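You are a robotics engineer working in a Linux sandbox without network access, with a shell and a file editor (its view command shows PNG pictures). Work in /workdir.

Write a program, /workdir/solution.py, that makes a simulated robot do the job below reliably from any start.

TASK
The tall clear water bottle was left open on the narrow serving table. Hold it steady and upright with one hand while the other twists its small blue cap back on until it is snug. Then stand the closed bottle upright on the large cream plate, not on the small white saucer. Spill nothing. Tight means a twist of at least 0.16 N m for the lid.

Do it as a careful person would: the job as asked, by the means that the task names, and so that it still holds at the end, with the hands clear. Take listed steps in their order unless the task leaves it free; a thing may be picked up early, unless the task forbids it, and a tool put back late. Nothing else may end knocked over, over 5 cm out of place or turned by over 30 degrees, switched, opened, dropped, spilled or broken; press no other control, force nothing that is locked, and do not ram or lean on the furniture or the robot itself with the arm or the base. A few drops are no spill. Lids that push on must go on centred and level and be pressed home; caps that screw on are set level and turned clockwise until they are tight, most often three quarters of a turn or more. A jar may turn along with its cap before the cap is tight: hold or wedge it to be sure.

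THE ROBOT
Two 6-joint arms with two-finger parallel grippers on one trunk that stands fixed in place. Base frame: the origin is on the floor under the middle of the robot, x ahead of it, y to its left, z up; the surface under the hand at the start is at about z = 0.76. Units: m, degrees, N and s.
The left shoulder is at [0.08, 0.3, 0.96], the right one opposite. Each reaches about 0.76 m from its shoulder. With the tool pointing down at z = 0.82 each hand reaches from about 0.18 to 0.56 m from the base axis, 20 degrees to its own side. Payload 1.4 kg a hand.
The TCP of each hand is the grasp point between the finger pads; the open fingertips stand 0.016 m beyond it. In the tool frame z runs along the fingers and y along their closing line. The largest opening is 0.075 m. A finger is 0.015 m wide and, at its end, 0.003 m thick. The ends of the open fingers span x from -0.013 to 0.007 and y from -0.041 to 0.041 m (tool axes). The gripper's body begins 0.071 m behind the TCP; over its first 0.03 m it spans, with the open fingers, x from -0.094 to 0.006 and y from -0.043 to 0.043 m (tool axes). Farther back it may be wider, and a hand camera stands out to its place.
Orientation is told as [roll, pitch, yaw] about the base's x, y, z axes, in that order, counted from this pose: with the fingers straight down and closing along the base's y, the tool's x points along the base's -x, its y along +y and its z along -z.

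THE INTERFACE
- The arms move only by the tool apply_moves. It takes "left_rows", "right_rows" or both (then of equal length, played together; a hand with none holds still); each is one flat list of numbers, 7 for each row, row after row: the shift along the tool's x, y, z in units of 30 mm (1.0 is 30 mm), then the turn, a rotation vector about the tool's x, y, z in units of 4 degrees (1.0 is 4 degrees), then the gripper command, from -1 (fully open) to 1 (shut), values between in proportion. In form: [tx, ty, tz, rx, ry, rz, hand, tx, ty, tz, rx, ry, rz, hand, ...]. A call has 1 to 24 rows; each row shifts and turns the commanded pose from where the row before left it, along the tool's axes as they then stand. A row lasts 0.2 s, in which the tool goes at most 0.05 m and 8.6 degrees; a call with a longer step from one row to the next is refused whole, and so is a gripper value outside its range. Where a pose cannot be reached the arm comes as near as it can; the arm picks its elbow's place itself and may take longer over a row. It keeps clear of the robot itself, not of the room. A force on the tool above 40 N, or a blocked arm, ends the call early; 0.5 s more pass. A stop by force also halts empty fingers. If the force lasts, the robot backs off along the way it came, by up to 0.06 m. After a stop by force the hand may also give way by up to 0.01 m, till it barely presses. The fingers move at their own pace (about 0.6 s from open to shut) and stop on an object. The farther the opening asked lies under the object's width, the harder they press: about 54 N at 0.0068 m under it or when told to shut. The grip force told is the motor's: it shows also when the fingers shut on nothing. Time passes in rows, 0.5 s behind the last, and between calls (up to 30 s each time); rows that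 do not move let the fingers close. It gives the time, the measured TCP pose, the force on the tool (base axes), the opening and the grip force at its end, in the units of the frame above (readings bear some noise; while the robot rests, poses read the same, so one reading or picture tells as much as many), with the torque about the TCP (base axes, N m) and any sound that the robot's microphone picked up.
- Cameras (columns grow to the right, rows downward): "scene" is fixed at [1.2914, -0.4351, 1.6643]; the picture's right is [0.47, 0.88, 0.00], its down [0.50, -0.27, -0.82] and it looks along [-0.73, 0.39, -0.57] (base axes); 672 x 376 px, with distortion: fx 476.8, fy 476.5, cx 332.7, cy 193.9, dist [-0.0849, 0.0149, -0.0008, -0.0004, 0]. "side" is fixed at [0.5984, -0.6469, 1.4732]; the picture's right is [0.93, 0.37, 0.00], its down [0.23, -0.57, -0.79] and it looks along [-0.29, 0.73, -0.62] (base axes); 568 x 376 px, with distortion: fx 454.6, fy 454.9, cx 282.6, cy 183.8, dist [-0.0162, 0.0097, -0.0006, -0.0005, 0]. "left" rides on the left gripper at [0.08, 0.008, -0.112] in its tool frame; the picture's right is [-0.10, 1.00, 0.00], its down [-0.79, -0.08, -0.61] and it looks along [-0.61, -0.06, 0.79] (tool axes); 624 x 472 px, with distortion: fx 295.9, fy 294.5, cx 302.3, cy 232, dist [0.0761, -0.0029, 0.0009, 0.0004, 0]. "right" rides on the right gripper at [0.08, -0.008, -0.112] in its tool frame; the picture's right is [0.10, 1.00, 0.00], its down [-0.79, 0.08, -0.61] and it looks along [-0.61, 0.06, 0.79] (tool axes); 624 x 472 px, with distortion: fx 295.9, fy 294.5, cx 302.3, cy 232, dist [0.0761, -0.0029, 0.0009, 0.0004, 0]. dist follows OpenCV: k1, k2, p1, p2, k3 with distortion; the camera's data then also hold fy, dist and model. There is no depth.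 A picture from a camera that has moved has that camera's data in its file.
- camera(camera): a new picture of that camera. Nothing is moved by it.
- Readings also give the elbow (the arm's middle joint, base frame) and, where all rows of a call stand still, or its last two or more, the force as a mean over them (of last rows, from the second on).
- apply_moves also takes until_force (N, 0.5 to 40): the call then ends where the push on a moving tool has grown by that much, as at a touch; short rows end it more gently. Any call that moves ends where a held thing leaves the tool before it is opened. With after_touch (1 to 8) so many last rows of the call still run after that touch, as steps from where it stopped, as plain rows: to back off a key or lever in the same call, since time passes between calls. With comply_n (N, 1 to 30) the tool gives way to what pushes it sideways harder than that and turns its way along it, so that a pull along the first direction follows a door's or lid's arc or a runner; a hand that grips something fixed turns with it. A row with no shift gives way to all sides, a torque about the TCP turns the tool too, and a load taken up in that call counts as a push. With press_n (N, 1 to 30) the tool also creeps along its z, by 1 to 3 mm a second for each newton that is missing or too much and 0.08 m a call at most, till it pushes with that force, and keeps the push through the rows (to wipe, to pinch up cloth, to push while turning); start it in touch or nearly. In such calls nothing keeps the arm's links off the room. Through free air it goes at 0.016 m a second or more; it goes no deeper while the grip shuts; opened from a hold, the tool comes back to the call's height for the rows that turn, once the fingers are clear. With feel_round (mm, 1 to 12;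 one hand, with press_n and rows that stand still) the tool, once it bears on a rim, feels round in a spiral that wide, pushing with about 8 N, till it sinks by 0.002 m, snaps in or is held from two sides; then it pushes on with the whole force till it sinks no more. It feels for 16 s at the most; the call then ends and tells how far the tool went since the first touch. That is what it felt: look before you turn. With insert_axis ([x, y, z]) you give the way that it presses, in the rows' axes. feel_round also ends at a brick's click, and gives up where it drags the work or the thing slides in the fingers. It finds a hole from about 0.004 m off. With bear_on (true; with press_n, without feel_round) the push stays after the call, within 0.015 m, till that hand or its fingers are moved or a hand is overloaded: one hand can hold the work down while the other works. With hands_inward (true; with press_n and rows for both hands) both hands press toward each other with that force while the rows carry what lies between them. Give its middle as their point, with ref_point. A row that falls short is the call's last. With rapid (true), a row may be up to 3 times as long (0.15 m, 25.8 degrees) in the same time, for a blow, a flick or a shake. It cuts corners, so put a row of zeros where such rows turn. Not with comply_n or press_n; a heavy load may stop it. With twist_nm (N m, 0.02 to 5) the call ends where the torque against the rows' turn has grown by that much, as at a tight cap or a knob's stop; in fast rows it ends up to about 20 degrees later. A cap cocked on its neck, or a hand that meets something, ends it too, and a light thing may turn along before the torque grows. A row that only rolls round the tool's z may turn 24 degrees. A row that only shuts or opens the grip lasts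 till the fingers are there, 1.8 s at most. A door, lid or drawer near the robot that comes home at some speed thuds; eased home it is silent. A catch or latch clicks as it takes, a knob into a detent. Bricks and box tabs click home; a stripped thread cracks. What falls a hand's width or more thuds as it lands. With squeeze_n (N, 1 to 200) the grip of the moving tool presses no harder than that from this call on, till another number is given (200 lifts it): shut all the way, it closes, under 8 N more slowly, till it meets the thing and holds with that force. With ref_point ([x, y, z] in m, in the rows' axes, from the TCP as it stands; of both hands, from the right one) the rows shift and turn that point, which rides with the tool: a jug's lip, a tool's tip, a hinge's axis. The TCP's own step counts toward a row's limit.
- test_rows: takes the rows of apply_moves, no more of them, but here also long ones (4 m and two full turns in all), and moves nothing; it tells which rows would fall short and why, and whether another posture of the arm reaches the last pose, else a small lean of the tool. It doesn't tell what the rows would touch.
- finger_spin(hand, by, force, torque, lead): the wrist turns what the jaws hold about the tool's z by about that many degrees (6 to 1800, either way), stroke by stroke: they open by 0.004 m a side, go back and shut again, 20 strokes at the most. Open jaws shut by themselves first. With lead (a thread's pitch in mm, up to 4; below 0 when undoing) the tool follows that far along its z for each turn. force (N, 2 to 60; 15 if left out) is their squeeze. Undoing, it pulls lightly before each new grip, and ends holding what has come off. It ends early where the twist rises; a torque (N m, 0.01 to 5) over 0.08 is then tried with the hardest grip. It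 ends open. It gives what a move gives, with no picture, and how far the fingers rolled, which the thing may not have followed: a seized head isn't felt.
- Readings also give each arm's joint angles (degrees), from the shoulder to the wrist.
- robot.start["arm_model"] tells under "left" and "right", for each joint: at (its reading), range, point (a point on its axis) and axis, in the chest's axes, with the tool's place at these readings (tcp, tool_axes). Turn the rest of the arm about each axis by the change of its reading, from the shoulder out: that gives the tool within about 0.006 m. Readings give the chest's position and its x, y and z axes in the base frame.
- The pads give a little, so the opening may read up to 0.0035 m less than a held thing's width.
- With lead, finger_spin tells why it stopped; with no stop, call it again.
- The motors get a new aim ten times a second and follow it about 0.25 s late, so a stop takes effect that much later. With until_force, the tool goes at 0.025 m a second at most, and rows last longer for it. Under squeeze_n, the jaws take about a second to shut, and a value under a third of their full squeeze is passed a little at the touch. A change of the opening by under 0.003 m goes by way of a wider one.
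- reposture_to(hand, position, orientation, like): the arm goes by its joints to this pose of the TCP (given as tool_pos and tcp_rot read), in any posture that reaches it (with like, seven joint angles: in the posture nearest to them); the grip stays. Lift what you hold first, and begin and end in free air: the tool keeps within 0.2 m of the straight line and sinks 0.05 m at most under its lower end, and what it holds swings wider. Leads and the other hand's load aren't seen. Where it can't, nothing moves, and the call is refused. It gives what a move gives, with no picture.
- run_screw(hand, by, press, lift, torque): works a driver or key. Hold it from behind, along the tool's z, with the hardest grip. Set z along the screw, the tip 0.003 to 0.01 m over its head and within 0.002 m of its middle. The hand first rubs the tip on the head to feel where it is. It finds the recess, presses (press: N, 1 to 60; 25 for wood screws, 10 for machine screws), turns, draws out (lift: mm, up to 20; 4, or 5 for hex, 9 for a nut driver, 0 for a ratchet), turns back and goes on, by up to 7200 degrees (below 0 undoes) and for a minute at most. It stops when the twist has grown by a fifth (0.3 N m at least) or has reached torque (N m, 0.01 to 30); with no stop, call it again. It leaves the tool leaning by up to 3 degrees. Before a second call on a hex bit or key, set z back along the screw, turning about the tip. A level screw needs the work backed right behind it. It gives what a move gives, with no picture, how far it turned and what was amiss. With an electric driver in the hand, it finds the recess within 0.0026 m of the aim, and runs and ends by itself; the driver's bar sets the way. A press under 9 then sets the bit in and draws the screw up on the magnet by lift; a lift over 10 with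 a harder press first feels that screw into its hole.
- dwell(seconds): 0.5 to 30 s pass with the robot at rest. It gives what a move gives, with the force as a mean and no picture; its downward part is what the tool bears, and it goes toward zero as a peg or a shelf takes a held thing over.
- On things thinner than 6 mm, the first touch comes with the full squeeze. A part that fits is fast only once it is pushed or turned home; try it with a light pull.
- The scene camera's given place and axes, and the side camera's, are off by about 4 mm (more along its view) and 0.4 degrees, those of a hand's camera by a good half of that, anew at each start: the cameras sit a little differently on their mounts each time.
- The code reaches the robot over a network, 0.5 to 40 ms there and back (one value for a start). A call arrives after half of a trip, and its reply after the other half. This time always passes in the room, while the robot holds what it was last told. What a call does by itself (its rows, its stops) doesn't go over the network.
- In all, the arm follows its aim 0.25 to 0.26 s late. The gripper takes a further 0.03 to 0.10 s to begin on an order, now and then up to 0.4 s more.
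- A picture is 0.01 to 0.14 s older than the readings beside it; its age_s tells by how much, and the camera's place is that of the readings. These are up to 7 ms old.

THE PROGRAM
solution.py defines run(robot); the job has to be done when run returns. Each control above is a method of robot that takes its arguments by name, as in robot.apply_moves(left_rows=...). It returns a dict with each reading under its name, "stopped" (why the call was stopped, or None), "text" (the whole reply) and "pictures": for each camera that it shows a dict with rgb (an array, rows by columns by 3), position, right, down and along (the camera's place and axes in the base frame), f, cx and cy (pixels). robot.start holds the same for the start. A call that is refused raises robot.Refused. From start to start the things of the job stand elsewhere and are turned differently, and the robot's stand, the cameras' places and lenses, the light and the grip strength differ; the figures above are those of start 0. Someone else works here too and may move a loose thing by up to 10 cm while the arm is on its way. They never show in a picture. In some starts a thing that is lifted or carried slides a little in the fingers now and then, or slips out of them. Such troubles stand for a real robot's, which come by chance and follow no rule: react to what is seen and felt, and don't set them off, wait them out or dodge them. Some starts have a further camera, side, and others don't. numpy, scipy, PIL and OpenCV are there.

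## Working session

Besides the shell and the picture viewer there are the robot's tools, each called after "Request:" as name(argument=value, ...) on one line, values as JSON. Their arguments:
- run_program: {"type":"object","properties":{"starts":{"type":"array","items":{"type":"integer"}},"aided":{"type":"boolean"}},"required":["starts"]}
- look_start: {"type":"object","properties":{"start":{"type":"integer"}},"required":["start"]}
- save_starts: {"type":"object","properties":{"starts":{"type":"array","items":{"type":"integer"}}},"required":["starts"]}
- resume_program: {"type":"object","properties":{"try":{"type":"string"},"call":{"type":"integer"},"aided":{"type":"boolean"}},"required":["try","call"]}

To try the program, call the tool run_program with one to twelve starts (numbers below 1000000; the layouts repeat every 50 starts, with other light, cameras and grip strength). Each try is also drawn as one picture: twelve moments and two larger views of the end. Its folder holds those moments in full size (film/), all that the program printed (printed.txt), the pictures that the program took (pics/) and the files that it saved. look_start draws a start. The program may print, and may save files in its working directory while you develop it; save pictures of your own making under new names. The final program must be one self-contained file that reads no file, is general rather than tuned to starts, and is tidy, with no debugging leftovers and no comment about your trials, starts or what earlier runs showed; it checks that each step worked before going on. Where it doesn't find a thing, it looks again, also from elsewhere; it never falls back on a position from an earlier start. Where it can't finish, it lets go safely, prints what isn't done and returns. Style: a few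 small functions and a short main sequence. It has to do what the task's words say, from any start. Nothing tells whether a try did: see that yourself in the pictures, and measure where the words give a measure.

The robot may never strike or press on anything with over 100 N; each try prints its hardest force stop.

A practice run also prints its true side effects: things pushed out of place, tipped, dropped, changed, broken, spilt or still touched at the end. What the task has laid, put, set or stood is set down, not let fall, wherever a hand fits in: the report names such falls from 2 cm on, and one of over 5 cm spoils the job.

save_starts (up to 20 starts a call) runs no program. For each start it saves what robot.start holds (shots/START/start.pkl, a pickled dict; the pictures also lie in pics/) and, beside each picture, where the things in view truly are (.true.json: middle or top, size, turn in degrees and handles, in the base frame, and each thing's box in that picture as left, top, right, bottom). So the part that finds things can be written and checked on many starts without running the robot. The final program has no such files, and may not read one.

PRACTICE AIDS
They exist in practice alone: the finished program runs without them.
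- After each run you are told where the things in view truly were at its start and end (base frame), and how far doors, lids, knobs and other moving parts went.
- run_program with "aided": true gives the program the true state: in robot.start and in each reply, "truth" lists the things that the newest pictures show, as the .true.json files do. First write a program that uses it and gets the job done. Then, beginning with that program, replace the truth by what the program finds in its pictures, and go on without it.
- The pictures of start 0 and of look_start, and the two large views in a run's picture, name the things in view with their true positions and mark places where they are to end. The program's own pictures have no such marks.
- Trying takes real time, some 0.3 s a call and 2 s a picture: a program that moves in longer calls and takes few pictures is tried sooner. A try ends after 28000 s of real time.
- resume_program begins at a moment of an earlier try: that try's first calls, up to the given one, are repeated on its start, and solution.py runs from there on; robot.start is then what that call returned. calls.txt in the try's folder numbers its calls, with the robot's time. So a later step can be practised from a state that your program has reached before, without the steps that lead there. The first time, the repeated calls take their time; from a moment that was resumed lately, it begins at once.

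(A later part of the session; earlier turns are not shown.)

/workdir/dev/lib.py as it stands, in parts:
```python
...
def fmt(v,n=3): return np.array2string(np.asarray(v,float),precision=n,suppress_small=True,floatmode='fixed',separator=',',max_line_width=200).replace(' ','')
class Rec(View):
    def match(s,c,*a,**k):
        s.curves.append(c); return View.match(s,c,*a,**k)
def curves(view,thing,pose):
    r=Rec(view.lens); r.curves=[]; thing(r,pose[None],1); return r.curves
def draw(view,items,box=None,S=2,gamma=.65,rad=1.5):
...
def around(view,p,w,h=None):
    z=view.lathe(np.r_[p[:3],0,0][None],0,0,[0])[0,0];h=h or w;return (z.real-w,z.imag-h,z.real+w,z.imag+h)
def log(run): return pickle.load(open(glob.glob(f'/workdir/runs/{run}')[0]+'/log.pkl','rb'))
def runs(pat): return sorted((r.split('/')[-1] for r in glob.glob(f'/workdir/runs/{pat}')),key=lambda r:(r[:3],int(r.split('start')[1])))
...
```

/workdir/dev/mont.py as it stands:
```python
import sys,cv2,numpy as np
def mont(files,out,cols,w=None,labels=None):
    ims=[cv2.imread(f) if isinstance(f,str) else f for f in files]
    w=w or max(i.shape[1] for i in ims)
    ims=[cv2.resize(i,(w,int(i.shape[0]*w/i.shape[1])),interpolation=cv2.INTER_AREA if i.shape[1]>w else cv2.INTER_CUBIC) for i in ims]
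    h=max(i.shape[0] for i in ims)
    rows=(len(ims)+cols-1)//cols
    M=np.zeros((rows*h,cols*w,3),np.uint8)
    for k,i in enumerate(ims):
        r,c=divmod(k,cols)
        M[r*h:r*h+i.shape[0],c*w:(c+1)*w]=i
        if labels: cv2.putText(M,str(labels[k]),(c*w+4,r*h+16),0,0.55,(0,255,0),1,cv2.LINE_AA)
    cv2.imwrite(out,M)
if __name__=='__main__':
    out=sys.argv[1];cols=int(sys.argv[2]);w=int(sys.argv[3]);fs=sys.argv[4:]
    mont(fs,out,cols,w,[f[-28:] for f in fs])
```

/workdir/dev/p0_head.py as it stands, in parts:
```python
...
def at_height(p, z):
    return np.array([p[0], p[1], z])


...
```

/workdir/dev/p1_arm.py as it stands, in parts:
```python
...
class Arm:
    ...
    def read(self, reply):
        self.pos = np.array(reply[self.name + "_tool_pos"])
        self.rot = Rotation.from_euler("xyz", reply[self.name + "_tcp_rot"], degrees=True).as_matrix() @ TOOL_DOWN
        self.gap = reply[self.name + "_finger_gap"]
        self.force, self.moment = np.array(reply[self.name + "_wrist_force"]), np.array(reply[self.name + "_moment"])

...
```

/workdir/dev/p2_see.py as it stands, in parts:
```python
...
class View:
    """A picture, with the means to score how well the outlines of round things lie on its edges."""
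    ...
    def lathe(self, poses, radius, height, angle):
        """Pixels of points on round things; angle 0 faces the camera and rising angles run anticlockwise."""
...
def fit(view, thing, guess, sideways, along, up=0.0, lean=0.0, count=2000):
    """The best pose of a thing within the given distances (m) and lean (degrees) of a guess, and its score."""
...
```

View /workdir/dev/o.png

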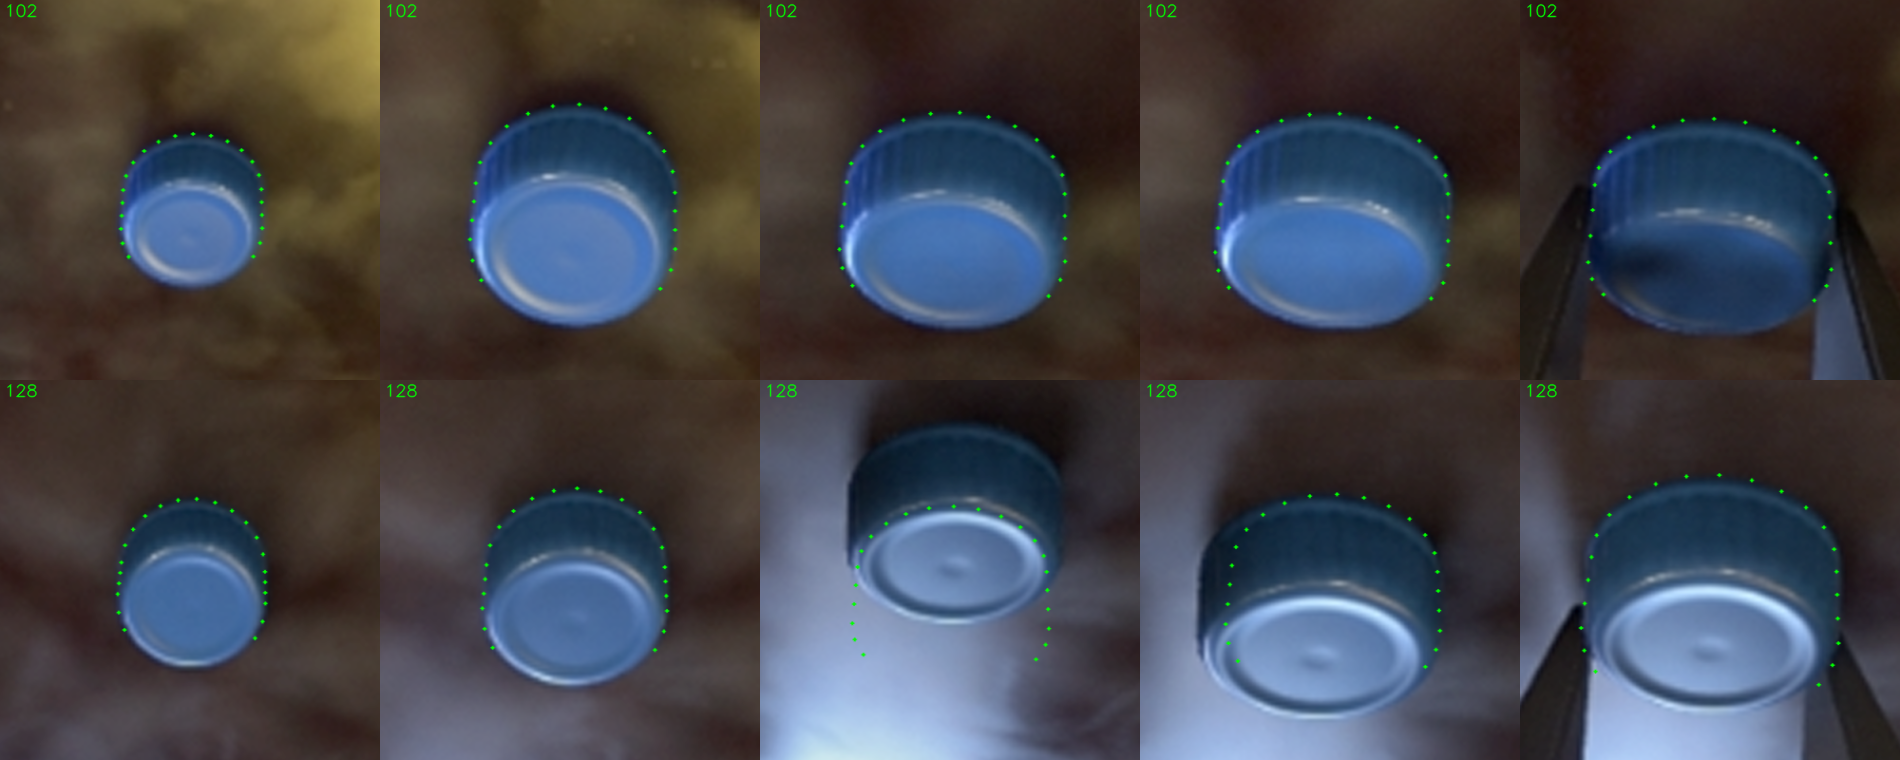

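```bash
cd /workdir/dev; cat > t16.py <<'EOF'
from lib import *
def mk(w,fl,R=.016):
  def cap2(view, poses, blur):
    angle = np.r_[np.linspace(-85, 85, 11), 85, np.linspace(85, 275, 11), -85, -85]
    outline = view.lathe(poses, R, np.r_[[0] * 11, .006, [.012] * 11, .006,0], angle)
    return (1-w)*view.match(outline, "blue", blur, faint=0.08)+w*view.match(outline, "light", blur, signed=False,faint=fl)
  return cap2
ims=[];lab=[]
for run in runs('011*'):
    P=[r for t,c,r in log(run) if t=='take_cap']
    for i,r in enumerate(P):
        v=View(r['pictures']['right']);c=at_height(r['T']['lid']['centre'],.76);row=''
        for w,fl in ((0,1),(.4,.1),(.5,.2),(.6,.3)):
            b,sb=fit(v,mk(w,fl),np.r_[c,0,0],.025,.025,.025,count=2500);row+=' | %.2f %s'%(sb,fmt((b[:3]-c)*1e3,1))
            if w==.5 and run[9:] in('128','102'): ims.append(draw(v,[(curves(v,mk(w,fl),b),(0,255,0))],around(v,b[:3],50),S=4,gamma=.8));lab.append(run[9:])
        print(run[9:],i,row)
mont(ims,'o.png',5,380,lab)
EOF
timeout 300 python t16.py
```

```text
102 0  | 0.96 [0.5,0.3,1.9] | 0.80 [4.6,0.7,-2.8] | 0.65 [5.0,0.7,-3.3] | 0.51 [4.8,0.8,-3.1]
102 1  | 0.96 [1.1,1.4,0.3] | 0.81 [3.6,1.5,-2.5] | 0.67 [4.1,1.6,-3.3] | 0.54 [4.1,1.6,-3.2]
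102 2  | 0.96 [0.5,-0.2,0.4] | 0.84 [2.7,-0.1,-1.5] | 0.70 [3.6,0.0,-2.5] | 0.56 [3.8,0.0,-2.6]
102 3  | 0.95 [1.0,-1.2,-0.0] | 0.85 [3.1,-1.0,-1.8] | 0.70 [3.2,-0.9,-1.8] | 0.56 [3.4,-0.9,-2.0]
102 4  | 0.89 [2.8,-4.2,-2.6] | 0.76 [2.9,-3.9,-2.5] | 0.62 [3.1,-3.9,-2.5] | 0.49 [3.1,-3.9,-2.6]
105 0  | 0.97 [4.2,-5.5,-2.3] | 0.78 [1.6,-5.7,-0.5] | 0.63 [2.1,-5.7,-1.3] | 0.49 [1.8,-5.8,-0.8]
105 1  | 0.97 [3.3,-4.0,-3.6] | 0.78 [4.4,-3.6,-5.3] | 0.63 [4.1,-3.7,-4.7] | 0.49 [3.9,-3.8,-4.5]
105 2  | 0.97 [1.6,-2.3,-0.6] | 0.89 [3.5,-2.0,-3.4] | 0.75 [3.4,-2.0,-3.3] | 0.60 [3.4,-2.0,-3.4]
105 3  | 0.97 [1.8,-2.0,-0.5] | 0.89 [3.6,-1.8,-2.7] | 0.74 [3.8,-1.7,-3.1] | 0.60 [3.8,-1.7,-3.3]
105 4  | 0.91 [4.1,-1.0,-3.5] | 0.77 [4.0,-0.9,-3.4] | 0.62 [3.8,-0.9,-3.2] | 0.49 [3.7,-0.9,-3.1]
128 0  | 0.95 [-8.6,12.8,-14.4] | 0.79 [-6.2,11.5,-19.3] | 0.65 [-5.8,11.3,-20.1] | 0.52 [-5.7,11.2,-20.4]
128 1  | 0.91 [-1.1,11.8,-13.7] | 0.75 [0.3,11.1,-16.1] | 0.60 [1.1,10.6,-17.2] | 0.47 [0.7,10.8,-16.7]
128 2  | 0.77 [7.3,9.0,-15.9] | 0.61 [8.9,7.9,-18.1] | 0.50 [8.6,8.1,-17.8] | 0.40 [8.6,8.1,-17.8]
128 3  | 0.74 [7.9,8.7,-14.1] | 0.59 [8.7,8.0,-15.3] | 0.48 [8.5,8.2,-15.1] | 0.39 [8.5,8.1,-15.2]
128 4  | 0.73 [9.4,9.2,-14.6] | 0.58 [10.6,8.8,-15.9] | 0.47 [10.1,9.1,-15.4] | 0.37 [10.1,9.1,-15.5]
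133 0  | 0.97 [3.6,3.8,-1.9] | 0.77 [5.9,5.0,-4.9] | 0.61 [6.1,4.8,-5.4] | 0.47 [5.8,4.6,-4.9]
133 1  | 0.97 [1.7,3.8,-1.6] | 0.80 [3.8,4.4,-4.2] | 0.64 [4.3,4.6,-4.8] | 0.50 [4.2,4.6,-4.8]
133 2  | 0.96 [0.2,2.9,-1.0] | 0.85 [2.4,3.3,-3.1] | 0.69 [2.8,3.4,-3.5] | 0.55 [2.8,3.5,-3.6]
133 3  | 0.96 [0.3,2.1,-1.0] | 0.84 [2.6,2.8,-3.0] | 0.68 [2.8,2.8,-3.1] | 0.54 [2.9,2.9,-3.2]
133 4  | 0.86 [2.0,2.5,-2.6] | 0.74 [2.7,2.9,-3.1] | 0.59 [2.3,2.8,-2.8] | 0.46 [2.3,2.9,-2.9]
```

View /workdir/dev/o.png

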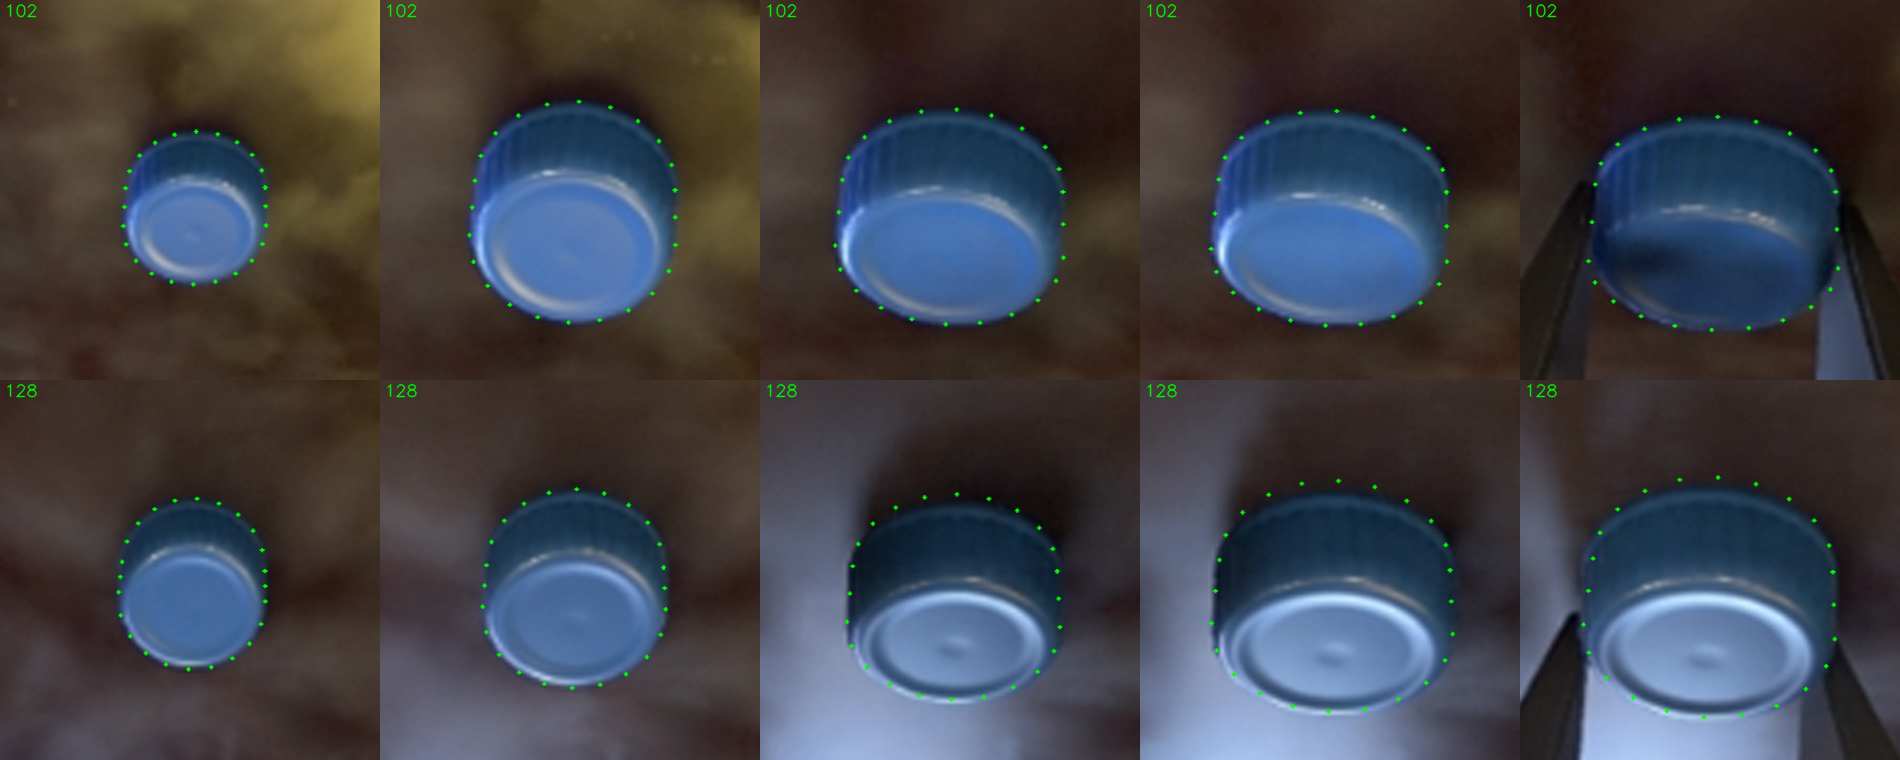

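```bash
cd /workdir/dev; python - <<'EOF'
s=open('t16.py').read()
s=s.replace("((0,1),(.4,.1),(.5,.2),(.6,.3))","((0,1),(.3,.1),(.5,.2))").replace(".025,.025,.025,count=2500);row+=' | %.2f %s'%(sb,fmt((b[:3]-c)*1e3,1))",".025,.025,.025,6,count=2500);row+=' | %.2f %s %s'%(sb,fmt((b[:3]-c)*1e3,1),fmt(np.degrees(b[3:]),0))").replace("w==.5","w==.3")
open('t16.py','w').write(s)
EOF
timeout 300 python t16.py
```

```text
102 0  | 0.97 [2.7,0.7,-0.1] [-4.,-2.] | 0.84 [6.2,1.2,-4.2] [-4.,-4.] | 0.65 [6.6,1.2,-5.0] [-3.,-2.]
102 1  | 0.97 [2.9,1.8,-1.4] [-4.,-3.] | 0.85 [4.7,1.7,-3.4] [-4.,-2.] | 0.68 [3.9,1.4,-3.0] [0.,2.]
102 2  | 0.96 [2.7,-0.0,-1.3] [-3.,-2.] | 0.87 [3.6,-0.0,-2.2] [-1.,-1.] | 0.70 [3.5,0.1,-2.2] [-0.,-1.]
102 3  | 0.96 [2.1,-0.9,-0.8] [-2.,-2.] | 0.87 [3.1,-0.9,-1.7] [-1.,-1.] | 0.71 [3.1,-0.8,-1.8] [0.,-1.]
102 4  | 0.91 [5.1,-3.9,-4.0] [-3.,-0.] | 0.81 [4.8,-3.7,-3.6] [-2.,-2.] | 0.62 [4.1,-3.8,-3.2] [-1.,-0.]
105 0  | 0.97 [4.3,-5.7,-1.9] [-6.,2.] | 0.84 [3.1,-5.8,-1.3] [-9.,2.] | 0.64 [2.8,-6.0,-1.2] [-8.,2.]
105 1  | 0.97 [3.2,-4.5,-2.9] [0.,5.] | 0.84 [3.4,-3.4,-3.5] [0.,-4.] | 0.63 [3.8,-3.2,-3.9] [-2.,-5.]
105 2  | 0.97 [1.0,-2.7,-0.3] [2.,3.] | 0.91 [2.9,-2.5,-2.7] [2.,5.] | 0.75 [3.3,-2.2,-3.3] [0.,3.]
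105 3  | 0.97 [2.0,-2.1,-0.7] [-0.,2.] | 0.91 [2.9,-2.1,-2.0] [1.,3.] | 0.75 [3.4,-1.9,-2.7] [1.,3.]
105 4  | 0.93 [4.8,-1.3,-4.0] [-6.,3.] | 0.83 [4.3,-1.2,-3.8] [-1.,3.] | 0.64 [3.8,-1.2,-3.3] [-0.,3.]
128 0  | 0.95 [-10.3,14.0,-11.6] [6.,-4.] | 0.83 [-7.6,12.1,-17.4] [5.,-1.] | 0.65 [-6.8,11.4,-19.1] [4.,-0.]
128 1  | 0.91 [-2.0,12.2,-12.8] [4.,-2.] | 0.80 [-1.1,11.8,-14.4] [5.,-3.] | 0.61 [-0.6,11.5,-15.0] [4.,-2.]
128 2  | 0.81 [4.9,10.4,-13.4] [6.,-4.] | 0.70 [5.3,10.1,-13.8] [6.,-4.] | 0.55 [5.7,9.9,-14.3] [6.,-3.]
128 3  | 0.80 [5.9,10.3,-12.0] [4.,-6.] | 0.69 [6.3,9.9,-12.3] [6.,-5.] | 0.54 [6.6,9.6,-12.6] [6.,-5.]
128 4  | 0.80 [6.0,11.5,-10.9] [5.,-5.] | 0.70 [7.1,10.6,-12.2] [8.,-3.] | 0.54 [7.7,10.1,-12.9] [7.,-2.]
133 0  | 0.98 [4.2,3.9,-2.2] [-3.,0.] | 0.82 [6.2,5.3,-5.0] [-3.,-3.] | 0.61 [2.2,3.4,-1.3] [-7.,-2.]
133 1  | 0.97 [3.2,4.4,-3.1] [-3.,-3.] | 0.84 [4.4,4.3,-4.5] [-3.,1.] | 0.64 [4.7,4.5,-5.0] [-2.,1.]
133 2  | 0.97 [2.4,3.6,-2.8] [-3.,-3.] | 0.88 [2.9,3.4,-3.3] [-2.,1.] | 0.69 [3.2,3.7,-3.8] [-1.,-2.]
133 3  | 0.96 [2.8,2.8,-2.8] [-4.,-2.] | 0.87 [3.3,3.0,-3.4] [-2.,-1.] | 0.68 [3.9,3.0,-4.1] [-2.,0.]
133 4  | 0.91 [5.5,3.6,-4.9] [-6.,-0.] | 0.78 [4.8,3.5,-4.5] [-4.,0.] | 0.59 [4.3,3.4,-4.2] [-3.,0.]
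```

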